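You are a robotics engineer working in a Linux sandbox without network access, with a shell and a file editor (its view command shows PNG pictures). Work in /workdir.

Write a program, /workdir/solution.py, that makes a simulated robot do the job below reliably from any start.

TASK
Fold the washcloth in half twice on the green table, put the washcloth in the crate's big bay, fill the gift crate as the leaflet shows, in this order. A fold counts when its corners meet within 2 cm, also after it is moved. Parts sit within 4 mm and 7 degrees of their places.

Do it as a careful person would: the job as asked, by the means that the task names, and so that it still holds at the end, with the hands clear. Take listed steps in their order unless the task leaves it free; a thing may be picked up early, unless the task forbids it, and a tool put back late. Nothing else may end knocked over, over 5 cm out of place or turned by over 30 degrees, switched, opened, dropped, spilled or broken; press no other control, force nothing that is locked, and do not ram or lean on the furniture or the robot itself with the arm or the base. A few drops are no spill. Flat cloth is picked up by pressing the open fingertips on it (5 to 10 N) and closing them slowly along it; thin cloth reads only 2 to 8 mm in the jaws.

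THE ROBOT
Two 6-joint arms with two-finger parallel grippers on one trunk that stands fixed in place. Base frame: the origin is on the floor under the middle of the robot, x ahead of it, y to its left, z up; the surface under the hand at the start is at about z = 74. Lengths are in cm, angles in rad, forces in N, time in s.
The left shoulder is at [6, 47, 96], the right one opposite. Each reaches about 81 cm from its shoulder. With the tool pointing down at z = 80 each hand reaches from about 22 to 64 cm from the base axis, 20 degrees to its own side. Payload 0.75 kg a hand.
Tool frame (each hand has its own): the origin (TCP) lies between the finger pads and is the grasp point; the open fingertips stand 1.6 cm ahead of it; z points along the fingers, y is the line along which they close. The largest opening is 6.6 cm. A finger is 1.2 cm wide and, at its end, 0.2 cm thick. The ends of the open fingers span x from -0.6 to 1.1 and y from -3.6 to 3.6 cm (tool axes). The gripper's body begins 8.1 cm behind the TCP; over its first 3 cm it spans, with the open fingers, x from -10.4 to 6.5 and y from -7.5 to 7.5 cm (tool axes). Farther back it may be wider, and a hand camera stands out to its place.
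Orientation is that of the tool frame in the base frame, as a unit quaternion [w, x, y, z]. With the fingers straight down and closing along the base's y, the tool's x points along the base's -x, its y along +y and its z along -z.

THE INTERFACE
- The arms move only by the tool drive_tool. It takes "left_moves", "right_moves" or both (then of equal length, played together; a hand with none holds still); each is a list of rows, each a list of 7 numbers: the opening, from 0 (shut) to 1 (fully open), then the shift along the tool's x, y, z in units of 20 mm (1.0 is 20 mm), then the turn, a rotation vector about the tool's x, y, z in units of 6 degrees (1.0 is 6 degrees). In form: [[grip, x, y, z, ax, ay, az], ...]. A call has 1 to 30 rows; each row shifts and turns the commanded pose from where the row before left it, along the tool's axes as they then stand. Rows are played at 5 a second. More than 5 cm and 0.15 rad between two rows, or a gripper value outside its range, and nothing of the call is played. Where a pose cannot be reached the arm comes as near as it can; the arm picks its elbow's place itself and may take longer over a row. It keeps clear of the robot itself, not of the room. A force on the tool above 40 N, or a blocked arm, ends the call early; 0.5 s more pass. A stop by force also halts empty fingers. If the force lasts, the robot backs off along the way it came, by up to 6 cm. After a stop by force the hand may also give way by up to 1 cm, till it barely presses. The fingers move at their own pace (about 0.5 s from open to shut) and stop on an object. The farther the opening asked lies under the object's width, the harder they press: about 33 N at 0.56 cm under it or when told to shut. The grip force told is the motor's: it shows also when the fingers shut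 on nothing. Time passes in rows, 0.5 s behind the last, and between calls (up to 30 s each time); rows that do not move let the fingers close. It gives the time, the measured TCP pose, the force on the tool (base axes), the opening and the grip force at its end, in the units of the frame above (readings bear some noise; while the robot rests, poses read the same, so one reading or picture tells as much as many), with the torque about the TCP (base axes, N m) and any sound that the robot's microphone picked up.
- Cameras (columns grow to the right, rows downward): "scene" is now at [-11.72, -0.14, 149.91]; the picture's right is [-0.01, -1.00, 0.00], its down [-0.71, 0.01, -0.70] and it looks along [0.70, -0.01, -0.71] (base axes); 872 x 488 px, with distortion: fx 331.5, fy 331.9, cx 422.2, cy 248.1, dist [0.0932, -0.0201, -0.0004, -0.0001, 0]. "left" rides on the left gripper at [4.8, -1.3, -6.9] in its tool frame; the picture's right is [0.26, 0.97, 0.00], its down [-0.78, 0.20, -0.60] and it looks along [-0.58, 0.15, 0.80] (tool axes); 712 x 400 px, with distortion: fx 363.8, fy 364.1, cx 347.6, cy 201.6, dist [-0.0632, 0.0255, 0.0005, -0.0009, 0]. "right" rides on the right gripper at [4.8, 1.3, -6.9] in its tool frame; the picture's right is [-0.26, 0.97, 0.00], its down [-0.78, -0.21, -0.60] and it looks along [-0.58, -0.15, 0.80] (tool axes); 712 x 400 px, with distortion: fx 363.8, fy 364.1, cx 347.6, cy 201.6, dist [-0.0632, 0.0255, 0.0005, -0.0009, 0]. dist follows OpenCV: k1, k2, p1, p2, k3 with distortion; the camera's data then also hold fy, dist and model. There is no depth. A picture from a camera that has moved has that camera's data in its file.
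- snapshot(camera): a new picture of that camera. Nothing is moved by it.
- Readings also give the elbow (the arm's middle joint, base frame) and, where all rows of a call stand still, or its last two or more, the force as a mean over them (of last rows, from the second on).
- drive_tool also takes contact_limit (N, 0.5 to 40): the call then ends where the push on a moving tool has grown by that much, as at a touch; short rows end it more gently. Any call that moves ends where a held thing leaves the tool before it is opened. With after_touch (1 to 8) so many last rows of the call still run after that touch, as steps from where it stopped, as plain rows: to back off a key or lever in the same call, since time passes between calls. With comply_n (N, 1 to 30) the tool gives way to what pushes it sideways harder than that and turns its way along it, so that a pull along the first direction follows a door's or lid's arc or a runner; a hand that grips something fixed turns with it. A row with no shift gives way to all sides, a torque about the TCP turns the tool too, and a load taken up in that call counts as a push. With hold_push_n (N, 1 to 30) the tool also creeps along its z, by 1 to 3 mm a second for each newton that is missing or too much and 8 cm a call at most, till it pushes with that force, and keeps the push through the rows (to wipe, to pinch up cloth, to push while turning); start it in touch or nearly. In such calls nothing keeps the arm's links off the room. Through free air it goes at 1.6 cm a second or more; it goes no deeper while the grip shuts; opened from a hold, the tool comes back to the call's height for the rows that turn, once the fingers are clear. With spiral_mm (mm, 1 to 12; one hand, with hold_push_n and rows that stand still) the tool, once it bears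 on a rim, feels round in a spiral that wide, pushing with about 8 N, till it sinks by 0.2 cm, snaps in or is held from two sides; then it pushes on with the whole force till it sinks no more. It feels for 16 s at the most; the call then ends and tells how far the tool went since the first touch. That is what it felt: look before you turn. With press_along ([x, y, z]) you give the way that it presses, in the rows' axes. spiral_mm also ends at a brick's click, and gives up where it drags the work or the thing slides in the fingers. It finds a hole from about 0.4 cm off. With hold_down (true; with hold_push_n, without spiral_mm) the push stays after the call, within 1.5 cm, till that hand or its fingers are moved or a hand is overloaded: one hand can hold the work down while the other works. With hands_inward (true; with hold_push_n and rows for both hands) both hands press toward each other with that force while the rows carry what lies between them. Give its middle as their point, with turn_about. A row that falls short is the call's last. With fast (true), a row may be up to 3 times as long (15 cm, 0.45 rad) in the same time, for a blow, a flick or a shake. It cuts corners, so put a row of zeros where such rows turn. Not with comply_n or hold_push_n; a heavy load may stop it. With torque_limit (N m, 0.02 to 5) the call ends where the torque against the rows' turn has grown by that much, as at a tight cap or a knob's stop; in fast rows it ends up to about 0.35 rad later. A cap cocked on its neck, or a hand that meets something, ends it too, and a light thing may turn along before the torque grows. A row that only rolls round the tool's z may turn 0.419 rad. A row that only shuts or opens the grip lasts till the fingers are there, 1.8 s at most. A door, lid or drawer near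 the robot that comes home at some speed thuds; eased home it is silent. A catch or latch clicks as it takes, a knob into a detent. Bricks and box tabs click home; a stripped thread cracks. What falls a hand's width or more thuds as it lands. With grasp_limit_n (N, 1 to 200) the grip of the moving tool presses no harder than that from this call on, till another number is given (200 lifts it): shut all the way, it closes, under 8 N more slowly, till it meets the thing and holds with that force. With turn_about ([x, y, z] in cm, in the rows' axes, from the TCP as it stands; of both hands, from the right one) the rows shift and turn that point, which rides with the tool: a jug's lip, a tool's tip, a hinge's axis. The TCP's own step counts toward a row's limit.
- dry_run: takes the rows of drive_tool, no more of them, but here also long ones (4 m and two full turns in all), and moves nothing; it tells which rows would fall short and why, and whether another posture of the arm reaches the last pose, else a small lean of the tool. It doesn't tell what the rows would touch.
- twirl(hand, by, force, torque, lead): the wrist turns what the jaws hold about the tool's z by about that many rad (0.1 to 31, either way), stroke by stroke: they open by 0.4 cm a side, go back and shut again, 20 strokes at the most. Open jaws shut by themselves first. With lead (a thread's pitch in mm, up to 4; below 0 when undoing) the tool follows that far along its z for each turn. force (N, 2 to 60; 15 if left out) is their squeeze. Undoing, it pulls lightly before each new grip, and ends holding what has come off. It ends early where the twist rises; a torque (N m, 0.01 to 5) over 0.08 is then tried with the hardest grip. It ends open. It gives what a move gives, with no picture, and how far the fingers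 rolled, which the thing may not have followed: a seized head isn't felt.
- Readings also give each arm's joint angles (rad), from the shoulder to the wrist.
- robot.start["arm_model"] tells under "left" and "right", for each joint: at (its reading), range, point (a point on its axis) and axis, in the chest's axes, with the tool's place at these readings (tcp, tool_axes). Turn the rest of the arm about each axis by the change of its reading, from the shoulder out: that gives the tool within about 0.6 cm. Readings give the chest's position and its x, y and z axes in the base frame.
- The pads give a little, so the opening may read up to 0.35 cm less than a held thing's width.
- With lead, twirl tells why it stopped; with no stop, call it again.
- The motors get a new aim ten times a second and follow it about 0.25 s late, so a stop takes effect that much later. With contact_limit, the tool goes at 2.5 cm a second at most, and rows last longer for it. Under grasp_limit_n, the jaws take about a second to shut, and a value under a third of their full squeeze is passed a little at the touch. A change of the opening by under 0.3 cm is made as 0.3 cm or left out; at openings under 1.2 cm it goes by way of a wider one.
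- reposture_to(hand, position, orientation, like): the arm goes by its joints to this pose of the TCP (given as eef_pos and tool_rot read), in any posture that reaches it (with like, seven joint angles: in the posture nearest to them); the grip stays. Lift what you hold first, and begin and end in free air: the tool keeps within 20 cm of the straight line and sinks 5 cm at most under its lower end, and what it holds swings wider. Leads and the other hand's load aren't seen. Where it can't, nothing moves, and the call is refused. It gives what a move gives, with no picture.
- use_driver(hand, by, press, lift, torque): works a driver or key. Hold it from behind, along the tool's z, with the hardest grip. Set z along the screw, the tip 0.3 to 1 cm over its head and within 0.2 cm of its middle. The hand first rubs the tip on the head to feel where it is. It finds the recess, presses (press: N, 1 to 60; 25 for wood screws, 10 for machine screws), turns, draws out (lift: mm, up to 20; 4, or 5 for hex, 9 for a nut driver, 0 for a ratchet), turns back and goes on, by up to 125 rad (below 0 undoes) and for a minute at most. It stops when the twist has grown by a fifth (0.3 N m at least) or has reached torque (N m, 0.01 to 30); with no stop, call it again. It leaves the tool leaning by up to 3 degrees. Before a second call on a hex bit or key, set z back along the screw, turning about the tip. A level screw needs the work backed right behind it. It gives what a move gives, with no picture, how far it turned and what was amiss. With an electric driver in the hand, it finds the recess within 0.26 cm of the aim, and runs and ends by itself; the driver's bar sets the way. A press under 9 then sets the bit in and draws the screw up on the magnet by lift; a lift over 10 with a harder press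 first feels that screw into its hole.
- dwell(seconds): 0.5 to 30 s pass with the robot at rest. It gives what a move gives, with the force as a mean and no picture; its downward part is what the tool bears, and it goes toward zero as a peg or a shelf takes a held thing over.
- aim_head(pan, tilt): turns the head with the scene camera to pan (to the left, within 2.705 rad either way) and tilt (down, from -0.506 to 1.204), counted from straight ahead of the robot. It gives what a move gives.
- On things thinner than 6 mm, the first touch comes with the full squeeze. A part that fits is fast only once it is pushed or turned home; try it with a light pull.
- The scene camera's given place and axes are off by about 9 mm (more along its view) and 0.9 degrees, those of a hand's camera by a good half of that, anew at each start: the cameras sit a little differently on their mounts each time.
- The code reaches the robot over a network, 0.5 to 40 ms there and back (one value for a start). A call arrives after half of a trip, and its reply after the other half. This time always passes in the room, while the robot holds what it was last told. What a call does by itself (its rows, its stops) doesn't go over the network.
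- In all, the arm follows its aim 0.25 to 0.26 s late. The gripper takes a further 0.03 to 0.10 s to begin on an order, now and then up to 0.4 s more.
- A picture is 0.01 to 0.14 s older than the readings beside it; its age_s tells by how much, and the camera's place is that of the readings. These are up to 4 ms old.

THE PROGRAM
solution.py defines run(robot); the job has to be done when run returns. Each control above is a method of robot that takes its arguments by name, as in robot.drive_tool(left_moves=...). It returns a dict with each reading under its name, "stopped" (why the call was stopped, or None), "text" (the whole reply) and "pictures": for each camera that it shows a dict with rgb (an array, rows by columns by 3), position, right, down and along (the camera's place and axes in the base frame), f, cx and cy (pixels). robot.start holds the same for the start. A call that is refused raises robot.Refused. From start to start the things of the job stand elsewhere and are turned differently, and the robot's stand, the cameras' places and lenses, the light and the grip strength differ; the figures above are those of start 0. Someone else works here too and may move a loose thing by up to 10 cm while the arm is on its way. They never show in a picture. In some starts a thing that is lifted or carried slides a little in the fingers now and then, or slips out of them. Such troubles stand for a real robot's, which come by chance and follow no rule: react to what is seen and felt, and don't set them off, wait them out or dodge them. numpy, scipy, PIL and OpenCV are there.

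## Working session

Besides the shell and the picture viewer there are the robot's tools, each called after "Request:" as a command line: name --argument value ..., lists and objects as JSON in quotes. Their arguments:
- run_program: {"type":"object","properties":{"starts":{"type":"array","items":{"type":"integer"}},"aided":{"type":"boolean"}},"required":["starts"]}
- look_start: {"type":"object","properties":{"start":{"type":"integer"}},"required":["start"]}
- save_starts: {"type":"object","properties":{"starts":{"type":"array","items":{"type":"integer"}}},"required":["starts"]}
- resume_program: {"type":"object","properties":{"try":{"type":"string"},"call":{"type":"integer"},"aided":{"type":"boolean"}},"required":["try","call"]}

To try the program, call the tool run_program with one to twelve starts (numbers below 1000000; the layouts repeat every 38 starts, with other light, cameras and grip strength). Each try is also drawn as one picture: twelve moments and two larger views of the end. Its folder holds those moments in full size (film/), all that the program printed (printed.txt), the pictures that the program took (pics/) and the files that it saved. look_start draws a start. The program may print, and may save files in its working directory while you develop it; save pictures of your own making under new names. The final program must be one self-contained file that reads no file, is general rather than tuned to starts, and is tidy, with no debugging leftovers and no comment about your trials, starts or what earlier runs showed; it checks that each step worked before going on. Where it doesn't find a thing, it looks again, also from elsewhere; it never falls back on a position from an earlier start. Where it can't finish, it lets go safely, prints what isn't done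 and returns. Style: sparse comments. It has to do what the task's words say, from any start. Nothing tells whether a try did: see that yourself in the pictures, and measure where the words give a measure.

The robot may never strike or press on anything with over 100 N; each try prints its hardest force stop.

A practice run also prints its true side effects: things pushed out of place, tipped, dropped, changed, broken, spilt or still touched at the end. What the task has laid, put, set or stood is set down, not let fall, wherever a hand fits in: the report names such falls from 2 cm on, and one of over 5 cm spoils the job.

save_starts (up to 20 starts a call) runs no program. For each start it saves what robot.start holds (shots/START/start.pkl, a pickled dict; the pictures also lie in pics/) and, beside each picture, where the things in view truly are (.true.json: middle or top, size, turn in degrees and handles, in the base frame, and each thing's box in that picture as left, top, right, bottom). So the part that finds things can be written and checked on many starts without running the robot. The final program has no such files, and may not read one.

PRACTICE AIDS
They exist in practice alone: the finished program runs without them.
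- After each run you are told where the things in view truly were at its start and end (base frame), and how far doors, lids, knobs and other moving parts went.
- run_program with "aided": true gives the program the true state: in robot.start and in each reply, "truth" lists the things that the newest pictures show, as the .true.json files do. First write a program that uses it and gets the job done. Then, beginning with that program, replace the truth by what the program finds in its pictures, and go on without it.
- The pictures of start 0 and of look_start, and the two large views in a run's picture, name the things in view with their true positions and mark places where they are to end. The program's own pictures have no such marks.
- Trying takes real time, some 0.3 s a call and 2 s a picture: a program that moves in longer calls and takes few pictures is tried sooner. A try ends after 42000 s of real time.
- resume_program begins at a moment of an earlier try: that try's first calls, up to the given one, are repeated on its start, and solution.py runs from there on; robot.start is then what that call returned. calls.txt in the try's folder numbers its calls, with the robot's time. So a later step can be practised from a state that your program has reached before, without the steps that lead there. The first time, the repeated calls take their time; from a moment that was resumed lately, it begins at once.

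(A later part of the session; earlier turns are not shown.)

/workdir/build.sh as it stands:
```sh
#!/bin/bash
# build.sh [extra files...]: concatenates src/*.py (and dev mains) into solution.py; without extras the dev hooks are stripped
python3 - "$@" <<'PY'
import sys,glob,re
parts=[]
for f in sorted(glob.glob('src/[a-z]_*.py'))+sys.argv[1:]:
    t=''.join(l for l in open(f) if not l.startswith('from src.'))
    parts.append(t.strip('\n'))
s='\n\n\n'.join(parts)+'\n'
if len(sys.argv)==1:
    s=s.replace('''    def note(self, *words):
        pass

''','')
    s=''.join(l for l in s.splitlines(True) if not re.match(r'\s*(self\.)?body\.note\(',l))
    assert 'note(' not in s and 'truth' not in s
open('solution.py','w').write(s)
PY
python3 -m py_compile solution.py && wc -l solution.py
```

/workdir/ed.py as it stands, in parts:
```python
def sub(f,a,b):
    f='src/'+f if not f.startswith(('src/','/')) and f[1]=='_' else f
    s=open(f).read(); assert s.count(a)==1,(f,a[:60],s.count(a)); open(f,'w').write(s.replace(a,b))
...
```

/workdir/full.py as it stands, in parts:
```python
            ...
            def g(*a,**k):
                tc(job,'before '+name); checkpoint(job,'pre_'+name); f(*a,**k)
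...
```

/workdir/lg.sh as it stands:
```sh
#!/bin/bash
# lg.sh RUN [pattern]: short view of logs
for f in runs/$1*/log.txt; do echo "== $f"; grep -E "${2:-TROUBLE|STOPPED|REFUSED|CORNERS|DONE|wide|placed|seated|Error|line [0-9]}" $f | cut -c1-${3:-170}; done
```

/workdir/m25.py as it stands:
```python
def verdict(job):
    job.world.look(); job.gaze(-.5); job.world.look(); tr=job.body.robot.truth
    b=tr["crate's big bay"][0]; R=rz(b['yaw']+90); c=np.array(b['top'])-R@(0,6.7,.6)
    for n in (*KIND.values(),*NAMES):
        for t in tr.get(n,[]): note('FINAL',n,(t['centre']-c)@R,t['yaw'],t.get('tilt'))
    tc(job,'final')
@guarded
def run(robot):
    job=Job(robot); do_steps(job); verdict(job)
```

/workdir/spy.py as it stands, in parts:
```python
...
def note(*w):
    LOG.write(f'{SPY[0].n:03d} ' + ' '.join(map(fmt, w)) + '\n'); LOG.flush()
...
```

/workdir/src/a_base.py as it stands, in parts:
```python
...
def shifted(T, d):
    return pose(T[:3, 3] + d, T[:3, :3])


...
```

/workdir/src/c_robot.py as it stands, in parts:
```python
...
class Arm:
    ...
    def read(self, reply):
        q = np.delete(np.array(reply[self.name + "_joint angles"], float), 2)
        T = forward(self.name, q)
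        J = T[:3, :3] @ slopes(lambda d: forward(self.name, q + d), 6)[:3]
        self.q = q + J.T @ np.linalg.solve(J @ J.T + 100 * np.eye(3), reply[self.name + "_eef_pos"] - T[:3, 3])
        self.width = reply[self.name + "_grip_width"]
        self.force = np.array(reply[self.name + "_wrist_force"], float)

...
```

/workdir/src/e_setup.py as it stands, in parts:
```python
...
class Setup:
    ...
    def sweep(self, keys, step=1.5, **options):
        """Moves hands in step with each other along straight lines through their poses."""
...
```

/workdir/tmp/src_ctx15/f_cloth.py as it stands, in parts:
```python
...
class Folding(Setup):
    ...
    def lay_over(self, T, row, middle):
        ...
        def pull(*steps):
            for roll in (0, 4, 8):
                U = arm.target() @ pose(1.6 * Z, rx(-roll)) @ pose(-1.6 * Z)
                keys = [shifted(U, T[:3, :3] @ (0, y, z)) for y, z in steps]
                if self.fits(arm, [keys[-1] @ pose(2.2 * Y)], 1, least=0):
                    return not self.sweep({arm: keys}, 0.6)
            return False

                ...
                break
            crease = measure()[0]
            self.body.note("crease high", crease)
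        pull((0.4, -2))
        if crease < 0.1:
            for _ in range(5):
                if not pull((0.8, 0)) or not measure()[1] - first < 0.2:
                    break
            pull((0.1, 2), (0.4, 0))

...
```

```bash
cd /workdir; cat t48.py; python3 t48.py 085; python3 t48.py 091; for s in 53 68 56; do awk '/pre_fold_second/{f=1} /pre_stow/{f=0} f' runs/091_start$s/log.txt | grep -vE " (jar|fit|observe|CORNERS|CHECKPOINT) " | cut -c1-200; echo; done
```

```text
import glob,re,numpy as np,sys
np.set_printoptions(precision=1,suppress=True,linewidth=200)
for f in sorted(glob.glob('runs/*/log.txt')):
    if f[5:8]<(sys.argv[1] if len(sys.argv)>1 else '0'): continue
    t=open(f).read(); g=lambda k:[np.array(m.split(),float).reshape(4,3) for m in re.findall(r'CORNERS '+k+r' \[([^\]]*)\]',t)]
    if not g('before fold_first') or not g('before fold_second'): continue
    C0=g('before fold_first')[0][:,:2]; d=C0-C0.mean(0); o=[np.argmax(d@k) for k in ((-1,1),(-1,1*1),(1,-1),(1,1))]
    o=[np.argmax(d@k) for k in ((-1,1),(1,1),(1,-1),(-1,-1))]
    C=g('before fold_second')[-1][o,:2]; y=(C[0]+C[1]-C[2]-C[3]); y/=np.linalg.norm(y); R=np.array([(y[1],-y[0]),y])
    mx=lambda C:round(float(np.linalg.norm(C[:,None,:2]-C[:,:2],axis=2).max()),2)
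    s=f[5:18]+' strip '+str(R@(C[1]-C[0]))+str(R@(C[2]-C[3]))
    for k in ('before stow','end'):
        if g(k): C=g(k)[-1][o]; s+=f' |{k[-4:]} '+' '.join(str((R if k!='end' else np.eye(2))@(c-C[0])[:2]) for c in C[1:])+f' {mx(C)}'
    print(s,' off',re.findall(r'off middle \[([^\]]*)\]',t))
085_start38/l strip [0.7 1.1][0.5 1.3] |stow [0.7 1.1] [0.2 0.8] [-0.2 -0.2] 1.58 |end [0.3 0. ] [-0.1  0. ] [-0.4 -1. ] 1.22  off ['-0.05  0.33']
085_start39/l strip [0.9 1.2][0.7 1.2] |stow [1.  1.1] [0.5 1.4] [-0.1  0.2] 1.49 |end [ 1.3 -0.5] [ 1.1 -0.4] [ 0.8 -1.7] 1.88  off ['0.15 0.12']
085_start41/l strip [0.8 1. ][0.5 1.2] |stow [0.7 1. ] [0.1 1.3] [-0.2 -0.1] 1.43 |end [0.3 1.1] [-0.1  1.1] [-0.4  0.1] 1.22  off ['0.12 0.58']
085_start46/l strip [1.1 1.1][0.9 1.1] |stow [1.2 1.1] [1.3 0.7] [ 0.5 -0.3] 1.63 |end [1.1 0. ] [ 1.4 -0.2] [ 0.4 -1.1] 1.41  off ['0.15 0.51']
085_start52/l strip [0.7 1.3][0.7 1.4] |stow [0.8 1.3] [0.3 1. ] [-1.   0.5] 1.97 |end [0.7 0.4] [ 0.4 -0.5] [-1.  -1.1] 2.27  off ['-0.02  0.2 ']
087_start39/l strip [0.7 1.3][0.6 1.2] |stow [0.7 1.3] [0.6 1.3] [-0.2  0.6] 1.53 |end [0.7 0.5] [0.9 0.2] [ 0.3 -0.3] 0.92  off ['0.13 0.47']
087_start45/l strip [0.7 1.2][0.1 1.3] |stow [0.7 0.9] [0.4 0.7] [ 0.7 -1.1] 2.0 |end [1. 0.] [ 0.9 -0.1] [ 1.2 -1.4] 1.84  off ['-0.03  0.24']
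087_start52/l strip [1.3 0.9][0.2 0.9] |stow [1.2 0.6] [1.  0.7] [ 0.8 -0.8] 1.6 |end [ 0.3 -0.4] [ 0.2 -0.2] [-0.2 -1.5] 1.51  off ['-0.11  0.12']
087_start58/l strip [-0.1  1.5][-0.   1.6] |stow [-0.1  1.5] [0.6 0.6] [0.2 0.3] 1.5 |end [-0.6  1.3] [0.1 0.7] [-0.1  0.4] 1.43  off ['0.13 0.05']
087_start60/l strip [-0.8  1.9][0.7 2.1] |stow [-0.8  2. ] [-0.7  1.9] [-2.8 -7.5] 9.71 |end [0.4 0.9] [0.6 0.9] [0.1 0.8] 1.08  off ['0.08 0.26']
087_start71/l strip [0.3 1.6][0.5 1.7] |stow [0.3 1.6] [ 0.5 -0.4] [-0.2 -0.6] 2.21 |end [-0.3  0. ] [-0.4 -0.9] [-1.8 -0.9] 2.01  off ['0.18 0.47']
088_start45/l strip [1.  0.8][0.  0.8] |stow [0.9 0.9] [0.7 0.9] [ 0.7 -0.6] 1.51 |end [0.7 0.4] [0.7 0.6] [ 0.8 -0.7] 1.3  off ['0.04 0.4 ']
088_start47/l strip [0.7 0.8][-0.4  0.9] |stow [0.6 0.6] [0.4 0.6] [ 0.7 -1.1] 1.73 |end [0.3 0. ] [0.1 0. ] [ 0.5 -1.1] 1.21  off ['0.14 0.07']
088_start52/l strip [0.7 1.1][0.6 1.2] |stow [0.6 1.1] [0.3 1. ] [-0.4  0.2] 1.36 |end [0.4 0. ] [0.2 0. ] [-0.3 -0.7] 0.99  off ['0.04 0.15']
088_start53/l strip [0.6 1.2][0.7 1.1] |stow [0.5 1.2] [ 0.9 -0.3] [ 0.2 -1.1] 2.3 |end [0.5 0. ] [ 0.5 -0.6] [-0.3 -1.4] 1.61  off ['-0.2   0.17']
088_start60/l strip [0.7 0.8][-0.1  0.9] |stow [0.7 0.8] [0.7 0.7] [ 0.9 -0.9] 1.71 |end [0.6 0. ] [0.8 0. ] [ 1.  -1.4] 1.72  off ['0.09 0.24']
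088_start71/l strip [0.4 1.2][0.3 1.3] |stow [0.4 1.2] [-0.1  1.4] [-0.3  0. ] 1.41 |end [-0.2 -0.6] [-0.7 -0.1] [-1.  -1.3] 1.64  off ['0.24 0.39']
091_start53/l strip [0.9 1. ][0.6 1.1] |stow [0.8 1. ] [1.  0.3] [ 0.7 -0.8] 1.8 |end [0.4 0. ] [ 0.6 -0.5] [ 0.4 -1.7] 1.75  off ['-0.06  0.05']
091_start56/l strip [0.5 1.2][0.5 1.3] |stow [0.5 1.2] [0.3 1.3] [-1.3  0. ] 2.16 |end [0.6 0.5] [0.3 0.7] [-0.5 -0.3] 1.36  off ['0.07 0.15']
091_start61/l strip [1.1 0.6][0.4 0.8] |stow [1.  0.5] [0.6 0.5] [ 0.4 -1.1] 1.71 |end [1.  0.1] [0.7 0.3] [ 0.5 -1.3] 1.61  off ['0.2  0.18']
091_start68/l strip [0.8 1.3][0.5 1.3] |stow [0.6 1.3] [1.4 0.5] [ 0.1 -0. ] 1.52 |end [0.7 0.2] [ 1.7 -0.3] [ 1.3 -1. ] 1.73  off ['0.3  0.24']
091_start71/l strip [0.7 1.1][0.4 1.3] |stow [0.6 1.1] [0.8 0.6] [ 0.3 -0.3] 1.51 |end [0.3 0.4] [0.7 0.1] [ 0.8 -1.1] 1.58  off ['0.16 0.36']
091_start75/l strip [1.2 0.9][0.6 1.1] |stow [1.2 0.9] [1.2 0.2] [ 0.9 -0.8] 1.73 |end [1. 0.] [ 1.3 -0.2] [ 1.1 -1.4] 1.78  off ['0.14 0.12']
091_start53/l strip [0.9 1. ][0.6 1.1] |stow [0.8 1. ] [1.  0.3] [ 0.7 -0.8] 1.8 |end [0.4 0. ] [ 0.6 -0.5] [ 0.4 -1.7] 1.75  off ['-0.06  0.05']
091_start56/l strip [0.5 1.2][0.5 1.3] |stow [0.5 1.2] [0.3 1.3] [-1.3  0. ] 2.16 |end [0.6 0.5] [0.3 0.7] [-0.5 -0.3] 1.36  off ['0.07 0.15']
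091_start61/l strip [1.1 0.6][0.4 0.8] |stow [1.  0.5] [0.6 0.5] [ 0.4 -1.1] 1.71 |end [1.  0.1] [0.7 0.3] [ 0.5 -1.3] 1.61  off ['0.2  0.18']
091_start68/l strip [0.8 1.3][0.5 1.3] |stow [0.6 1.3] [1.4 0.5] [ 0.1 -0. ] 1.52 |end [0.7 0.2] [ 1.7 -0.3] [ 1.3 -1. ] 1.73  off ['0.3  0.24']
091_start71/l strip [0.7 1.1][0.4 1.3] |stow [0.6 1.1] [0.8 0.6] [ 0.3 -0.3] 1.51 |end [0.3 0.4] [0.7 0.1] [ 0.8 -1.1] 1.58  off ['0.16 0.36']
091_start75/l strip [1.2 0.9][0.6 1.1] |stow [1.2 0.9] [1.2 0.2] [ 0.9 -0.8] 1.73 |end [1. 0.] [ 1.3 -0.2] [ 1.1 -1.4] 1.78  off ['0.14 0.12']
048 pinch None (([-0.7   0.12 -0.23] 0.70))
050 lifted None (0.60)
052 drawn [-0.15  2.45  0.    0.    0.   -0.04] 1.13 -15.42 0.03 0.42
054 crease high -0.46 15.19
064 cloth [39.36  8.11] [16.41 15.63]

056 pinch None (([-0.35  0.22  0.01] 0.66))
058 lifted None (0.63)
060 drawn [ 0.78  1.78  0.    0.    0.   -0.04] 1.17 -15.39 0.06 0.61
062 crease high -0.29 15.40
072 cloth [42.39  5.22] [16.73 15.69]

051 pinch None (([-0.54  0.21 -0.11] 0.67))
053 lifted None (0.62)
055 drawn [ 0.23  2.62  0.    0.    0.   -0.01] 1.20 -15.52 -0.01 0.44
057 crease high -0.93 15.19
059 crease high -0.43
067 cloth [39.65  7.24] [16.41 15.57]
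```

```bash
cd /workdir; cat > t65.py <<'EOF'
import glob,re,numpy as np,sys
np.set_printoptions(precision=1,suppress=True,linewidth=200)
for f in sorted(glob.glob('runs/*/log.txt')):
    if f[5:8]<'075': continue
    t=open(f).read(); g=lambda k:[np.array(m.split(),float).reshape(4,3) for m in re.findall(r'CORNERS '+k+r' \[([^\]]*)\]',t)]
    if not g('before fold_first') or not g('before stow'): continue
    C0=g('before fold_first')[0][:,:2]; d=C0-C0.mean(0); o=[np.argmax(d@k) for k in ((-1,1),(1,1),(1,-1),(-1,-1))]
    S=g('before fold_second')[-1][o,:2]; y=(S[0]+S[1]-S[2]-S[3]); y/=np.linalg.norm(y); R=np.array([(y[1],-y[0]),y])
    C=g('before stow')[-1][o,:2]
    cr=re.findall(r'(\d+) crease high (\S+)',t); n=int(cr[-1][0]); calls=[l.split() for l in open(f.replace('log','calls'))]
    calls=[c for c in calls if c[0].isdigit()]
    seq=''.join('s' if c[3]=='snapshot' else 'r' if c[3].startswith('rep') else '%.1f '%(float(c[1])-float(p[1])) for p,c in zip(calls,calls[1:]) if n<int(c[0])<=n+13)
    dr=re.findall(r'drawn \[([^\]]*)\] (.*)',t)[0]; w=re.findall(r'lifted None \((\S+)\)\n',t)[0]
    print(f[5:17],'3-2',R@(C[2]-C[1]),'4-1',R@(C[3]-C[0]),'slid',R@(C[0]-S[0]),'dr',dr[0].split()[1],dr[0].split()[5],'ac',dr[1].split()[3:],w,[c[1] for c in cr],seq.split('ss')[0])
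EOF
python3 t65.py
```

```text
075_start119 3-2 [0. 0.] 4-1 [ 0.5 -0.2] slid [ 0.3 -4.1] dr 2.12 -0.02 ac ['15.43'] 0.60 ['-0.69', '-0.24'] 1.5 0.9 s1.1 s2.3 s2.1 5.2 
075_start125 3-2 [-0.8  0.3] 4-1 [-0.8 -0.1] slid [ 0.5 -8.8] dr 2.71 -0.02 ac ['15.51'] 0.58 ['-0.23'] 1.4 0.9 s1.1 s2.2 s2.0 5.4 
075_start135 3-2 [-0.2  0.1] 4-1 [0.2 0.1] slid [ 1.  -8.1] dr 2.45 -0.05 ac ['15.36'] 0.65 ['-0.65', '-0.38'] 1.4 1.0 s2.2 s2.0 5.2 
075_start80/ 3-2 [-1.1  0.7] 4-1 [ 0.3 -0.4] slid [0.2 0.7] dr -0.2 -0.01 ac ['15.16'] 0.64 ['-0.64', '-0.38'] s1.0 s2.2 s2.1 4.8 
080_start38/ 3-2 [-0.8  0.9] 4-1 [0.1 0.3] slid [ 0.6 -7.3] dr 2.56 -0.05 ac [] 0.68 ['-0.60', '-0.59', '-0.50'] 1.5 0.9 s2.2 2.0 5.5 
080_start39/ 3-2 [-1.3  0.3] 4-1 [-0.4 -0. ] slid [ 0.7 -6.3] dr 2.18 -0.04 ac [] 0.67 ['-0.59', '-0.45'] 1.5 0.9 s2.3 1.9 4.8 
080_start48/ 3-2 [1.1 0.7] 4-1 [2.3 0.9] slid [ 1.3 -2.9] dr 4.97 -0.12 ac [] 0.70 ['-1.70', '-1.36', '-0.54'] 2.0 6.0 
080_start65/ 3-2 [-0.3 -0.2] 4-1 [-1.7 -0.1] slid [ 1.2 -3.9] dr 2.31 -0.03 ac [] 0.70 ['-0.19'] 1.5 0.9 s1.0 s2.3 2.0 5.7 
081_start48/ 3-2 [ 0.4 -1.2] 4-1 [ 0.5 -0.3] slid [ 1.9 -3.7] dr 4.33 -0.06 ac [] 0.59 ['-0.25'] 1.4 1.0 s1.1 s2.1 6.0 
081_start58/ 3-2 [-0.4  0.1] 4-1 [ 0.5 -0.7] slid [ 0.3 -6.4] dr 1.95 -0.03 ac [] 0.65 ['-0.41'] 1.5 0.9 s1.0 s2.2 1.9 4.8 
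081_start65/ 3-2 [-0.6  0.2] 4-1 [-0.1 -0. ] slid [ 0.6 -8.1] dr 2.1 -0.03 ac [] 0.61 ['-0.50', '-0.46'] s2.2 1.9 5.2 
085_start38/ 3-2 [-0.5 -0.3] 4-1 [-0.2 -0.2] slid [ 0.5 -6. ] dr 2.18 -0.04 ac [] 0.65 ['-0.49'] 1.4 1.0 s1.0 s2.2 2.0 4.7 
085_start39/ 3-2 [-0.5  0.3] 4-1 [-0.1  0.2] slid [ 1.  -6.2] dr 2.79 -0.04 ac [] 0.63 ['-0.72', '-0.58', '-0.40'] 1.5 0.9 s2.0 5.8 
085_start41/ 3-2 [-0.6  0.3] 4-1 [-0.2 -0.1] slid [0.  0.7] dr -0.14 -0. ac [] 0.63 ['-0.69', '-0.37'] 1.4 1.0 s1.1 s2.2 1.9 4.4 
085_start46/ 3-2 [ 0.1 -0.4] 4-1 [ 0.5 -0.3] slid [ 0.8 -7.7] dr 2.44 -0.02 ac [] 0.64 ['-0.87', '-0.38'] 1.4 0.9 s2.2 2.0 5.5 
085_start52/ 3-2 [-0.5 -0.4] 4-1 [-1.   0.5] slid [ 0.9 -8.7] dr 2.07 -0.05 ac [] 0.84 ['0.17'] 1.5 1.9 4.4 
087_start39/ 3-2 [-0.1 -0. ] 4-1 [-0.2  0.6] slid [ 1.1 -5.6] dr 2.72 -0.04 ac ['0.42'] 0.85 ['-0.06'] 1.4 1.0 s1.0 s2.1 5.7 
087_start45/ 3-2 [-0.3 -0.2] 4-1 [ 0.7 -1.1] slid [ 0.4 -7.3] dr 2.41 -0.01 ac ['0.30'] 0.62 ['-0.41'] 1.5 0.9 s1.1 s2.3 1.9 5.2 
087_start52/ 3-2 [-0.2  0.1] 4-1 [ 0.8 -0.8] slid [ 0.4 -7.2] dr 2.23 -0.03 ac ['0.18'] 0.65 ['-0.34'] 1.5 0.9 s1.1 s2.3 2.4 5.0 
087_start58/ 3-2 [ 0.7 -0.9] 4-1 [0.2 0.3] slid [ 0.6 -3.9] dr 2.06 -0.01 ac ['0.58'] 0.88 ['0.25'] 1.5 1.9 4.8 
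087_start60/ 3-2 [ 0.1 -0.1] 4-1 [-2.8 -7.5] slid [ 0.1 -0.3] dr -0.18 -0.01 ac ['0.48'] 1.12 ['0.55'] 1.5 1.9 4.3 
087_start71/ 3-2 [ 0.2 -2. ] 4-1 [-0.2 -0.6] slid [ 1.3 -7.2] dr 2.48 -0.04 ac ['0.28'] 0.60 ['-1.11', '-0.43'] 1.5 1.0 s1.1 s2.1 5.8 
088_start45/ 3-2 [-0.2  0. ] 4-1 [ 0.7 -0.6] slid [ 0.4 -8.4] dr 1.9 -0.02 ac ['0.21'] 0.62 ['-0.57', '-0.43'] 1.5 0.9 s2.2 s2.0 4.9 
088_start47/ 3-2 [-0.2 -0. ] 4-1 [ 0.7 -1.1] slid [ 0.2 -6.1] dr 2.08 -0.03 ac ['0.33'] 0.61 ['-0.47'] 1.5 1.0 s1.2 s2.3 s2.1 5.2 
088_start52/ 3-2 [-0.3 -0.2] 4-1 [-0.4  0.2] slid [ 0.9 -7.3] dr 2.36 -0.05 ac ['0.40'] 0.67 ['-0.30'] 1.5 1.0 s1.1 s2.3 s2.2 5.3 
088_start53/ 3-2 [ 0.4 -1.4] 4-1 [ 0.2 -1.1] slid [ 0.9 -8.3] dr 2.45 -0.03 ac ['0.45'] 0.65 ['-0.57', '-0.31'] 1.5 1.0 s1.1 
088_start60/ 3-2 [ 0.  -0.1] 4-1 [ 0.9 -0.9] slid [-0.   0.6] dr -0.06 -0. ac ['0.31'] 0.64 ['-0.43'] 1.4 1.0 s1.0 s2.3 s2.0 4.5 
088_start71/ 3-2 [-0.5  0.2] 4-1 [-0.3  0. ] slid [ 1.1 -5.7] dr 2.62 -0.05 ac ['0.21'] 0.62 ['-0.78', '-0.39'] 1.5 0.9 s1.1 s2.3 s2.1 5.6 
091_start53/ 3-2 [ 0.2 -0.7] 4-1 [ 0.7 -0.8] slid [ 0.6 -5.8] dr 2.45 -0.04 ac ['0.42'] 0.60 ['-0.46'] 1.4 1.0 s1.3 s2.3 1.9 5.6 
091_start56/ 3-2 [-0.2  0.1] 4-1 [-1.3  0. ] slid [ 0.2 -1.4] dr 2.62 -0.01 ac ['0.44'] 0.62 ['-0.93', '-0.43'] 1.4 0.9 s2.2 2.1 5.7 
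091_start61/ 3-2 [-0.4 -0. ] 4-1 [ 0.4 -1.1] slid [-0.  -6.5] dr 1.75 -0.01 ac ['0.10'] 0.63 ['-0.42'] 1.5 0.9 s1.1 s2.3 1.9 5.2 
091_start68/ 3-2 [ 0.9 -0.8] 4-1 [ 0.1 -0. ] slid [ 1.4 -7.5] dr 1.78 -0.04 ac ['0.61'] 0.63 ['-0.29'] 1.5 0.9 s1.0 s2.3 1.9 5.4 
091_start71/ 3-2 [ 0.1 -0.5] 4-1 [ 0.3 -0.3] slid [ 0.9 -5.1] dr 2.36 -0.02 ac ['0.43'] 0.64 ['-0.99', '-0.37'] 1.5 0.9 s2.3 1.9 5.4 
091_start75/ 3-2 [ 0.  -0.7] 4-1 [ 0.9 -0.8] slid [ 0.9 -7.3] dr 2.32 -0.03 ac ['0.16'] 0.60 ['-0.48'] 1.5 0.9 s1.1 s2.3 1.9 5.2 
```

```bash
cd /workdir; cat > tmp/e.py <<'EOF'
from ed import *
sub('f_cloth.py','keys = [shifted(U, T[:3, :3] @ (0, y, z)) for y, z in steps]','keys = [shifted(U, T[:3, :3] @ (0, y + roll / 20, z)) for y, z in steps]')
sub('f_cloth.py','pull((0.1, 2), (0.4, 0))','pull((0.1, 2), (0.52, 0))')
sub('f_cloth.py','''                    return not self.sweep({arm: keys}, 0.6)''','''                    self.body.note("pull", steps, roll)
                    return not self.sweep({arm: keys}, 0.6)''')
EOF
python3 -c "exec(open('tmp/e.py').read())"; ./build.sh spy.py kit.py full.py m25.py; python3 -c "import solution" 2>&1 | tail -3; rm -f log.txt times.txt
```

```text
2418 solution.py
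```

Request:
run_program --starts '[77,78,79,82,83,84,88,96]' --aided true

```text
start 77: the program ran to its end; ended at 509 s after 357 calls; force stops 0; side effects: none; picture: runs/094_start77/film.png
truly, at the start (base frame, cm): washcloth middle [42.2, 5.2, 74.4], its own corners [[27.4, 20.0, 74.3], [27.2, -9.4, 74.3], [56.5, -9.3, 74.4], [57.2, 19.6, 74.3]], 100% lying open; green table top [65.5, -3.0, 74.0], turned -90.0 degrees; crate's big bay top [38.3, -23.3, 74.6], turned -90.0 degrees; long divider middle [45.6, 32.4, 76.5], turned -94.0 degrees; short divider middle [41.3, 36.0, 76.5], turned -94.0 degrees; short divider middle [36.8, 36.3, 76.5], turned -94.0 degrees; gift card middle [38.3, 25.7, 77.2], turned -94.0 degrees; bath oil bottle middle [66.1, -30.2, 78.9], turned -20.0 degrees; bath foam bottle middle [55.2, -48.0, 78.9], turned 92.0 degrees; bath salt jar middle [75.2, -31.2, 77.7], turned 9.0 degrees; body scrub jar middle [67.7, -40.3, 77.7], turned 106.0 degrees; body butter jar middle [62.2, -20.0, 77.2], turned 94.0 degrees; clay mask jar middle [67.8, -52.2, 77.2], turned 135.0 degrees; lane divider middle [61.0, -80.5, 76.9], turned -90.0 degrees; divider rack middle [41.1, 32.8, 74.7], turned -94.0 degrees; lane divider middle [61.0, -85.5, 76.9], turned -90.0 degrees
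truly, at the end (base frame, cm): washcloth middle [39.3, -22.3, 75.9], its own corners [[45.6, -15.1, 75.6], [47.1, -17.1, 76.9], [46.9, -15.7, 76.6], [46.6, -15.0, 76.3]], 26% lying open; green table top [65.5, -3.0, 74.0], turned -90.0 degrees; crate's big bay top [38.3, -24.6, 74.6], turned -90.0 degrees; long divider middle [38.3, -41.3, 76.7], turned -180.0 degrees; short divider middle [41.5, -41.3, 76.7], turned -89.0 degrees; short divider middle [35.1, -41.4, 76.7], turned -90.0 degrees; gift card middle [28.0, -25.3, 78.0], turned -90.0 degrees; bath oil bottle middle [44.7, -37.9, 79.5], turned -81.0 degrees; bath foam bottle middle [45.0, -44.5, 79.5], turned 55.0 degrees; bath salt jar middle [38.4, -38.1, 78.3], turned -49.0 degrees; body scrub jar middle [38.5, -44.7, 78.3], turned 145.0 degrees; body butter jar middle [32.0, -38.0, 77.8], turned 25.0 degrees; clay mask jar middle [31.6, -44.6, 77.8], turned -175.0 degrees; gift crate middle [38.1, -31.3, 76.6], turned -90.0 degrees; divider rack middle [40.9, 32.8, 74.7], turned -95.0 degrees

start 78: the program ran to its end; ended at 500 s after 342 calls; force stops 0; side effects: none; picture: runs/094_start78/film.png
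truly, at the start (base frame, cm): washcloth middle [45.5, -4.1, 74.4], its own corners [[30.4, 10.4, 74.3], [30.9, -19.0, 74.3], [60.1, -18.3, 74.4], [60.2, 10.7, 74.3]], 100% lying open; green table top [65.5, -13.0, 74.0], turned -90.0 degrees; crate's big bay top [38.3, -33.3, 74.6], turned -90.0 degrees; long divider middle [49.1, 30.8, 76.5], turned -106.0 degrees; short divider middle [45.7, 35.1, 76.5], turned -106.0 degrees; short divider middle [41.3, 36.4, 76.5], turned -106.0 degrees; gift card middle [40.7, 25.7, 77.2], turned -106.0 degrees; bath oil bottle middle [53.6, -57.1, 78.9], turned -97.0 degrees; bath foam bottle middle [53.4, -24.9, 78.9], turned -158.0 degrees; bath salt jar middle [78.3, -44.5, 77.7], turned -5.0 degrees; body scrub jar middle [53.7, -37.0, 77.7], turned -8.0 degrees; body butter jar middle [64.5, -42.5, 77.2], turned 81.0 degrees; clay mask jar middle [68.6, -57.8, 77.2], turned 36.0 degrees; gift crate middle [38.0, -40.0, 76.6], turned -90.0 degrees
truly, at the end (base frame, cm): washcloth middle [40.5, -31.4, 75.9], its own corners [[47.3, -23.8, 75.0], [46.4, -25.0, 76.8], [46.8, -24.0, 76.1], [46.9, -23.8, 75.5]], 25% lying open; green table top [65.5, -13.0, 74.0], turned -90.0 degrees; crate's big bay top [38.3, -33.3, 74.6], turned -90.0 degrees; long divider middle [38.3, -50.1, 76.7], turned -180.0 degrees; short divider middle [41.5, -50.1, 76.7], turned -90.0 degrees; short divider middle [35.1, -50.2, 76.7], turned -90.0 degrees; gift card middle [28.0, -34.0, 78.0], turned -90.0 degrees; bath oil bottle middle [44.7, -47.0, 79.5], turned -40.0 degrees; bath foam bottle middle [44.7, -53.2, 79.5], turned 132.0 degrees; bath salt jar middle [38.5, -46.8, 78.3], turned -91.0 degrees; body scrub jar middle [38.3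, -53.4, 78.3], turned -64.0 degrees; body butter jar middle [31.9, -46.8, 77.8], turned 122.0 degrees; clay mask jar middle [31.8, -53.5, 77.8], turned 94.0 degrees; gift crate middle [38.0, -40.0, 76.6], turned -90.0 degrees; divider rack middle [44.3, 32.1, 74.7], turned -106.0 degrees

start 79: the program ran to its end; ended at 528 s after 377 calls; force stops 0; side effects: none; picture: runs/094_start79/film.png
truly, at the start (base frame, cm): washcloth middle [48.0, -3.7, 74.4], its own corners [[34.1, 12.0, 74.3], [32.2, -17.4, 74.3], [61.3, -19.2, 74.4], [63.9, 9.7, 74.3]], 99% lying open; green table top [65.5, -13.0, 74.0], turned -90.0 degrees; crate's big bay top [38.3, -33.3, 74.6], turned -90.0 degrees; long divider middle [49.6, 30.9, 76.5], turned -103.0 degrees; short divider middle [46.0, 35.1, 76.5], turned -103.0 degrees; short divider middle [41.6, 36.1, 76.5], turned -103.0 degrees; gift card middle [41.5, 25.4, 77.2], turned -103.0 degrees; bath oil bottle middle [64.3, -40.3, 78.9], turned -91.0 degrees; bath foam bottle middle [64.8, -60.0, 78.9], turned 73.0 degrees; bath salt jar middle [72.5, -41.8, 77.7], turned 24.0 degrees; body scrub jar middle [69.5, -52.3, 77.7], turned 0.0 degrees; body butter jar middle [61.0, -29.0, 77.2], turned -119.0 degrees; clay mask jar middle [56.9, -40.6, 77.2], turned -102.0 degrees; gift crate middle [38.0, -40.0, 76.6], turned -90.0 degrees; divider rack middle [45.3, 31.9, 74.7], turned -103.0 degrees
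truly, at the end (base frame, cm): washcloth middle [40.1, -30.8, 76.1], its own corners [[47.1, -24.3, 74.9], [47.4, -25.4, 76.7], [47.6, -25.1, 76.1], [47.7, -23.8, 75.5]], 24% lying open; green table top [65.5, -13.0, 74.0], turned -90.0 degrees; crate's big bay top [38.5, -33.2, 74.6], turned -90.0 degrees; long divider middle [38.6, -50.1, 76.7], turned 180.0 degrees; short divider middle [41.9, -50.1, 76.7], turned -90.0 degrees; short divider middle [35.4, -50.0, 76.7], turned -91.0 degrees; gift card middle [28.2, -34.0, 78.0], turned -90.0 degrees; bath oil bottle middle [45.0, -46.8, 79.5], turned -53.0 degrees; bath foam bottle middle [45.1, -53.5, 79.5], turned 145.0 degrees; bath salt jar middle [38.6, -46.8, 78.3], turned -25.0 degrees; body scrub jar middle [38.5, -53.2, 78.3], turned 50.0 degrees; body butter jar middle [32.2, -46.8, 77.8], turned -92.0 degrees; clay mask jar middle [32.0, -53.3, 77.8], turned -65.0 degrees; gift crate middle [38.3, -39.9, 76.6], turned -90.0 degrees; divider rack middle [45.0, 32.0, 74.7], turned -102.0 degrees

start 82: the program ran to its end; ended at 528 s after 358 calls; force stops 1, the hardest at 42 N; side effects: none; picture: runs/094_start82/film.png
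truly, at the start (base frame, cm): washcloth middle [45.0, -4.1, 74.4], its own corners [[29.8, 10.4, 74.3], [30.4, -19.0, 74.3], [59.6, -18.3, 74.4], [59.6, 10.7, 74.3]], 100% lying open; green table top [65.5, -13.0, 74.0], turned -90.0 degrees; crate's big bay top [38.3, -33.3, 74.6], turned -90.0 degrees; long divider middle [45.6, 27.2, 76.5], turned -81.0 degrees; short divider middle [40.7, 29.6, 76.5], turned -81.0 degrees; short divider middle [36.3, 28.9, 76.5], turned -81.0 degrees; gift card middle [40.2, 19.0, 77.2], turned -81.0 degrees; bath oil bottle middle [63.6, -42.4, 78.9], turned 56.0 degrees; bath foam bottle middle [72.5, -35.4, 78.9], turned 96.0 degrees; bath salt jar middle [65.4, -15.4, 77.7], turned -161.0 degrees; body scrub jar middle [60.8, -34.3, 77.7], turned -88.0 degrees; body butter jar middle [59.9, -25.0, 77.2], turned 120.0 degrees; clay mask jar middle [53.3, -34.2, 77.2], turned 11.0 degrees; divider rack middle [41.2, 26.5, 74.7], turned -81.0 degrees
truly, at the end (base frame, cm): washcloth middle [40.7, -31.9, 76.0], its own corners [[47.2, -24.2, 75.0], [47.4, -25.8, 76.7], [47.6, -25.5, 76.1], [47.6, -24.5, 75.5]], 25% lying open; green table top [65.5, -13.0, 74.0], turned -90.0 degrees; crate's big bay top [38.4, -33.3, 74.6], turned -90.0 degrees; long divider middle [38.4, -50.0, 76.7], turned 180.0 degrees; short divider middle [41.6, -50.1, 76.7], turned -90.0 degrees; short divider middle [35.2, -50.0, 76.7], turned -90.0 degrees; gift card middle [28.1, -34.0, 78.0], turned -90.0 degrees; bath oil bottle middle [45.0, -46.8, 79.5], turned 127.0 degrees; bath foam bottle middle [44.7, -53.5, 79.5], turned 127.0 degrees; bath salt jar middle [38.4, -46.9, 78.3], turned 126.0 degrees; body scrub jar middle [38.5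, -53.3, 78.3], turned -146.0 degrees; body butter jar middle [31.9, -46.9, 77.8], turned 55.0 degrees; clay mask jar middle [31.7, -53.4, 77.8], turned 42.0 degrees; gift crate middle [38.1, -40.0, 76.6], turned -90.0 degrees; divider rack middle [40.9, 26.4, 74.7], turned -81.0 degrees

start 83: the program ran to its end; ended at 542 s after 383 calls; force stops 0; side effects: none; picture: runs/094_start83/film.png
truly, at the start (base frame, cm): washcloth middle [44.1, 5.8, 74.4], its own corners [[30.1, 21.3, 74.3], [28.4, -8.0, 74.3], [57.6, -9.6, 74.4], [59.8, 19.3, 74.3]], 99% lying open; green table top [65.5, -3.0, 74.0], turned -90.0 degrees; crate's big bay top [38.3, -23.3, 74.6], turned -90.0 degrees; long divider middle [42.9, 42.4, 76.5], turned -65.0 degrees; short divider middle [37.5, 43.5, 76.5], turned -65.0 degrees; short divider middle [33.4, 41.6, 76.5], turned -65.0 degrees; gift card middle [39.8, 33.1, 77.2], turned -65.0 degrees; bath oil bottle middle [61.0, -46.8, 78.9], turned -49.0 degrees; bath foam bottle middle [70.5, -36.5, 78.9], turned 21.0 degrees; bath salt jar middle [56.7, -24.8, 77.7], turned 173.0 degrees; body scrub jar middle [59.0, -14.4, 77.7], turned -98.0 degrees; body butter jar middle [57.5, -37.6, 77.2], turned 106.0 degrees; clay mask jar middle [66.8, -24.6, 77.2], turned 41.0 degrees; divider rack middle [38.8, 40.6, 74.7], turned -65.0 degrees; lane divider middle [61.0, -80.5, 76.9], turned -90.0 degrees
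truly, at the end (base frame, cm): washcloth middle [40.0, -21.3, 75.9], its own corners [[47.0, -15.5, 74.9], [47.2, -15.6, 77.0], [47.5, -14.3, 76.0], [47.7, -14.4, 75.4]], 25% lying open; green table top [65.5, -3.0, 74.0], turned -90.0 degrees; crate's big bay top [38.4, -23.3, 74.6], turned -90.0 degrees; long divider middle [38.4, -40.1, 76.7], turned -180.0 degrees; short divider middle [41.6, -40.0, 76.7], turned -90.0 degrees; short divider middle [35.2, -40.1, 76.7], turned -90.0 degrees; gift card middle [28.0, -24.0, 78.0], turned -90.0 degrees; bath oil bottle middle [44.9, -36.9, 79.5], turned -4.0 degrees; bath foam bottle middle [44.8, -43.6, 79.5], turned 56.0 degrees; bath salt jar middle [38.3, -36.7, 78.3], turned -166.0 degrees; body scrub jar middle [38.3, -43.3, 78.3], turned -90.0 degrees; body butter jar middle [32.0, -36.7, 77.8], turned 141.0 degrees; clay mask jar middle [31.9, -43.4, 77.8], turned -24.0 degrees; divider rack middle [38.7, 40.5, 74.7], turned -65.0 degrees; gift crate middle [38.1, -30.0, 76.6], turned -90.0 degrees

start 84: the program ran to its end; ended at 554 s after 389 calls; force stops 0; side effects: none; picture: runs/094_start84/film.png
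truly, at the start (base frame, cm): washcloth middle [43.4, 5.8, 74.4], its own corners [[28.1, 20.1, 74.3], [29.0, -9.3, 74.3], [58.2, -8.2, 74.4], [57.9, 20.7, 74.3]], 99% lying open; green table top [65.5, -3.0, 74.0], turned -90.0 degrees; crate's big bay top [38.3, -23.3, 74.6], turned -90.0 degrees; long divider middle [44.2, 35.7, 76.5], turned -120.0 degrees; short divider middle [41.9, 40.7, 76.5], turned -120.0 degrees; short divider middle [38.0, 42.9, 76.5], turned -120.0 degrees; gift card middle [34.8, 32.8, 77.2], turned -120.0 degrees; bath oil bottle middle [61.7, -36.9, 78.9], turned -88.0 degrees; bath foam bottle middle [65.6, -24.9, 78.9], turned 24.0 degrees; bath salt jar middle [69.8, -35.6, 77.7], turned 72.0 degrees; body scrub jar middle [53.9, -38.2, 77.7], turned -33.0 degrees; body butter jar middle [67.2, -45.0, 77.2], turned 36.0 degrees; clay mask jar middle [59.3, -13.4, 77.2], turned -96.0 degrees; divider rack middle [40.3, 37.9, 74.7], turned -120.0 degrees; lane divider middle [61.0, -80.5, 76.9], turned -90.0 degrees; lane divider middle [61.0, -85.5, 76.9], turned -90.0 degrees
truly, at the end (base frame, cm): washcloth middle [40.1, -21.0, 75.9], its own corners [[46.2, -13.7, 75.5], [47.0, -14.9, 77.1], [47.1, -13.8, 76.7], [47.1, -13.7, 76.1]], 25% lying open; green table top [65.5, -3.0, 74.0], turned -90.0 degrees; crate's big bay top [38.4, -23.2, 74.6], turned -90.0 degrees; long divider middle [38.5, -40.1, 76.7], turned -180.0 degrees; short divider middle [41.7, -40.0, 76.7], turned -91.0 degrees; short divider middle [35.3, -40.1, 76.7], turned -90.0 degrees; gift card middle [28.0, -24.0, 78.0], turned -90.0 degrees; bath oil bottle middle [44.8, -36.9, 79.5], turned -56.0 degrees; bath foam bottle middle [45.0, -43.5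, 79.5], turned 46.0 degrees; bath salt jar middle [38.3, -36.8, 78.3], turned 17.0 degrees; body scrub jar middle [38.4, -43.4, 78.3], turned -89.0 degrees; body butter jar middle [32.0, -36.7, 77.8], turned -11.0 degrees; clay mask jar middle [31.9, -43.4, 77.8], turned -84.0 degrees; divider rack middle [40.3, 37.9, 74.7], turned -120.0 degrees; gift crate middle [38.1, -29.9, 76.6], turned -90.0 degrees

start 88: the program ran to its end; ended at 540 s after 372 calls; force stops 0; side effects: none; picture: runs/094_start88/film.png
truly, at the start (base frame, cm): washcloth middle [46.5, 5.1, 74.4], its own corners [[31.6, 19.8, 74.3], [31.6, -9.6, 74.3], [60.8, -9.4, 74.4], [61.4, 19.6, 74.3]], 99% lying open; green table top [65.5, -3.0, 74.0], turned -90.0 degrees; crate's big bay top [38.3, -23.3, 74.6], turned -90.0 degrees; long divider middle [45.5, 40.8, 76.5], turned -107.0 degrees; short divider middle [42.2, 45.2, 76.5], turned -107.0 degrees; short divider middle [37.9, 46.6, 76.5], turned -107.0 degrees; gift card middle [37.0, 35.9, 77.2], turned -107.0 degrees; bath oil bottle middle [62.8, -43.8, 78.9], turned -6.0 degrees; bath foam bottle middle [69.9, -30.2, 78.9], turned -87.0 degrees; bath salt jar middle [74.5, -40.1, 77.7], turned 157.0 degrees; body scrub jar middle [54.3, -24.4, 77.7], turned 146.0 degrees; body butter jar middle [54.6, -12.9, 77.2], turned 4.0 degrees; clay mask jar middle [65.1, -21.7, 77.2], turned -82.0 degrees; lane divider middle [61.0, -80.5, 76.9], turned -90.0 degrees; lane divider middle [61.0, -85.5, 76.9], turned -90.0 degrees; lane divider middle [61.0, -90.5, 76.9], turned -90.0 degrees
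truly, at the end (base frame, cm): washcloth middle [39.9, -20.6, 76.0], its own corners [[46.7, -14.4, 75.0], [46.7, -14.6, 77.7], [47.2, -14.3, 77.2], [47.2, -13.8, 76.9]], 24% lying open; green table top [65.5, -3.0, 74.0], turned -90.0 degrees; crate's big bay top [38.3, -23.3, 74.6], turned -90.0 degrees; long divider middle [38.2, -40.1, 76.7], turned 180.0 degrees; short divider middle [41.4, -40.1, 76.7], turned -90.0 degrees; short divider middle [34.9, -40.1, 76.7], turned -90.0 degrees; gift card middle [27.9, -24.0, 78.0], turned -91.0 degrees; bath oil bottle middle [44.7, -36.8, 79.5], turned 34.0 degrees; bath foam bottle middle [44.6, -43.5, 79.5], turned -56.0 degrees; bath salt jar middle [38.3, -36.9, 78.3], turned 104.0 degrees; body scrub jar middle [38.2, -43.3, 78.3], turned 76.0 degrees; body butter jar middle [31.9, -36.7, 77.8], turned 13.0 degrees; clay mask jar middle [31.8, -43.4, 77.8], turned -150.0 degrees; divider rack middle [41.1, 42.1, 74.7], turned -107.0 degrees; gift crate middle [38.0, -30.0, 76.6], turned -90.0 degrees

start 96: the program ran to its end; ended at 510 s after 359 calls; force stops 0; side effects: none; picture: runs/094_start96/film.png
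truly, at the start (base frame, cm): washcloth middle [45.9, 6.7, 74.4], its own corners [[31.1, 21.4, 74.3], [31.2, -8.2, 74.3], [60.5, -7.6, 74.4], [60.5, 21.4, 74.3]], 98% lying open; green table top [65.5, -3.0, 74.0], turned -90.0 degrees; crate's big bay top [38.3, -23.3, 74.6], turned -90.0 degrees; long divider middle [43.2, 33.7, 76.5], turned -70.0 degrees; short divider middle [37.9, 35.1, 76.5], turned -70.0 degrees; short divider middle [33.7, 33.5, 76.5], turned -70.0 degrees; gift card middle [39.4, 24.6, 77.2], turned -70.0 degrees; bath oil bottle middle [71.5, -27.4, 78.9], turned -86.0 degrees; bath foam bottle middle [52.9, -38.7, 78.9], turned -7.0 degrees; bath salt jar middle [61.2, -17.3, 77.7], turned -144.0 degrees; body scrub jar middle [51.7, -52.1, 77.7], turned 165.0 degrees; body butter jar middle [56.2, -27.7, 77.2], turned -59.0 degrees; clay mask jar middle [63.3, -37.9, 77.2], turned -173.0 degrees; divider rack middle [39.0, 32.1, 74.7], turned -70.0 degrees; lane divider middle [61.0, -80.5, 76.9], turned -90.0 degrees; lane divider middle [61.0, -85.5, 76.9], turned -90.0 degrees
truly, at the end (base frame, cm): washcloth middle [40.1, -23.1, 76.0], its own corners [[46.2, -16.3, 75.5], [46.7, -17.1, 78.1], [47.2, -16.4, 78.1], [47.1, -16.2, 77.4]], 24% lying open; green table top [65.5, -3.0, 74.0], turned -90.0 degrees; crate's big bay top [38.4, -25.8, 74.6], turned -90.0 degrees; long divider middle [38.5, -42.6, 76.7], turned -180.0 degrees; short divider middle [41.7, -42.5, 76.7], turned -90.0 degrees; short divider middle [35.3, -42.6, 76.7], turned -89.0 degrees; gift card middle [28.0, -26.6, 78.0], turned -90.0 degrees; bath oil bottle middle [45.0, -39.4, 79.5], turned -57.0 degrees; bath foam bottle middle [44.9, -45.8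, 79.5], turned -60.0 degrees; bath salt jar middle [38.5, -39.2, 78.3], turned -126.0 degrees; body scrub jar middle [38.6, -46.1, 78.3], turned 127.0 degrees; body butter jar middle [32.2, -39.3, 77.8], turned -35.0 degrees; clay mask jar middle [32.1, -45.9, 77.8], turned 133.0 degrees; gift crate middle [38.1, -32.5, 76.6], turned -90.0 degrees; divider rack middle [38.7, 32.0, 74.7], turned -69.0 degrees
```

```bash
cd /workdir; python3 t48.py 094; python3 t65.py | grep ^094; grep -H " pull " runs/094*/log.txt | grep -v " 0$" | cut -c6-; ./lg.sh 094 "TROUBLE|STOPPED|REFUSED|Error|found|caught" 200
```

```text
094_start77/l strip [1.  0.8][0.6 1. ] |stow [0.9 0.8] [1.3 0.2] [ 0.9 -0.9] 1.7 |end [1.  0.1] [ 1.3 -0.6] [ 1.4 -2. ] 2.44  off ['0.36 0.11']
094_start78/l strip [0.6 1.2][0.5 1.4] |stow [0.6 1.2] [0.5 1. ] [-0.5 -0.1] 1.7 |end [-0.4  0. ] [-0.4 -0.2] [-0.8 -1.2] 1.44  off ['0.09 0.36']
094_start79/l strip [0.8 1.3][0.5 1.4] |stow [0.8 1.3] [0.5 1.3] [-0.2  0.8] 1.53 |end [0.7 0.5] [ 0.6 -0.8] [ 0.4 -1.1] 1.63  off ['0.02 0.37']
094_start82/l strip [1.  0.9][0.7 1.5] |stow [0.9 1. ] [1.  0.5] [0.4 0.1] 1.35 |end [ 0.4 -0.3] [ 0.4 -1.3] [ 0.2 -1.6] 1.61  off ['-0.04  0.25']
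094_start83/l strip [1.1 0.9][0.4 1.1] |stow [1.  0.9] [0.8 1. ] [ 0.6 -0.4] 1.41 |end [0.7 1.2] [0.6 1.3] [0.3 0. ] 1.43  off ['0.07 0.35']
094_start84/l strip [0.7 1.1][0.6 1.3] |stow [0.8 1.1] [0.8 0.8] [ 0.1 -0.3] 1.57 |end [0.9 0. ] [ 0.9 -0.1] [ 0.8 -1.1] 1.36  off ['0.19 0.38']
094_start88/l strip [0.8 1.2][0.6 1.5] |stow [0.8 1.3] [0.8 0.6] [-0.   0.5] 1.53 |end [0.5 0.6] [0.5 0.1] [ 0.  -0.2] 0.94  off ['0.04 0.01']
094_start96/l strip [1.  1.1][0.8 1.3] |stow [1.  1.1] [0.9 0.9] [ 0.4 -0.1] 1.49 |end [0.8 0.1] [ 0.9 -0.1] [ 0.5 -0.8] 0.95  off ['0.06 0.2 ']
094_start77/ 3-2 [ 0.4 -0.6] 4-1 [ 0.9 -0.9] slid [ 0.6 -6.4] dr 2.12 -0.02 ac ['0.36'] 0.62 ['-0.44'] 1.5 1.0 s2.2 1.9 4.8 
094_start78/ 3-2 [-0.1 -0.2] 4-1 [-0.5 -0.1] slid [-0.1  0.9] dr -0.11 -0. ac ['0.44'] 0.74 ['-0.67', '-0.33'] 1.4 1.0 s1.0 s2.2 2.0 4.7 
094_start79/ 3-2 [-0.3  0. ] 4-1 [-0.2  0.8] slid [0.5 0.6] dr -0.26 -0.02 ac ['0.40'] 0.77 ['0.09'] 1.5 0.9 s1.1 s2.2 2.0 4.4 
094_start82/ 3-2 [ 0.1 -0.5] 4-1 [0.4 0.1] slid [ 0.1 -0.5] dr -0.37 -0. ac ['0.36'] 0.77 ['0.26'] 1.5 2.0 4.0 
094_start83/ 3-2 [-0.2  0.1] 4-1 [ 0.6 -0.4] slid [ 0.7 -7.3] dr 2.32 -0.03 ac ['0.09'] 0.61 ['-0.67', '-0.32'] 1.7 0.9 s1.1 s2.3 1.9 5.3 
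094_start84/ 3-2 [ 0.  -0.3] 4-1 [ 0.1 -0.3] slid [ 1. -8.] dr 2.43 -0.04 ac ['0.38'] 0.60 ['-0.82', '-0.43'] 1.4 1.0 s2.3 1.9 5.6 
094_start88/ 3-2 [ 0.  -0.7] 4-1 [-0.   0.5] slid [ 1.  -8.5] dr 2.29 -0.05 ac ['0.43'] 0.90 ['0.15'] 1.5 2.0 4.4 
094_start96/ 3-2 [-0.1 -0.2] 4-1 [ 0.4 -0.1] slid [ 1.  -4.4] dr 2.62 -0.04 ac ['0.34'] 0.59 ['-0.57', '-0.37'] 1.5 0.9 s1.1 s2.2 2.0 5.7 
== runs/094_start77/log.txt
== runs/094_start78/log.txt
== runs/094_start79/log.txt
== runs/094_start82/log.txt
338 STOPPED drive_tool stopped in row 24 (right hand): the force on the tool passed its limit at 42 N (the readings are from after the stop); the commanded pose is now the measured one
== runs/094_start83/log.txt
== runs/094_start84/log.txt
190 STOPPED drive_tool stopped in row 6 (right hand): the held thing left the tool; the commanded pose is now the measured one
191 caught (true [23.  -6.9  5.7] est [23.01 -6.97  5.77] yaw -90.00 10.80 tilt 1 0.60 crate [ 38.3 -30. ])
382 STOPPED drive_tool stopped in row 4 (right hand): the force on the tool changed by as much as was asked; the commanded pose now lies on the row's line, as far along as the tool got
== runs/094_start88/log.txt
365 STOPPED drive_tool stopped in row 4 (right hand): the force on the tool changed by as much as was asked; the commanded pose now lies on the row's line, as far along as the tool got
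== runs/094_start96/log.txt
```

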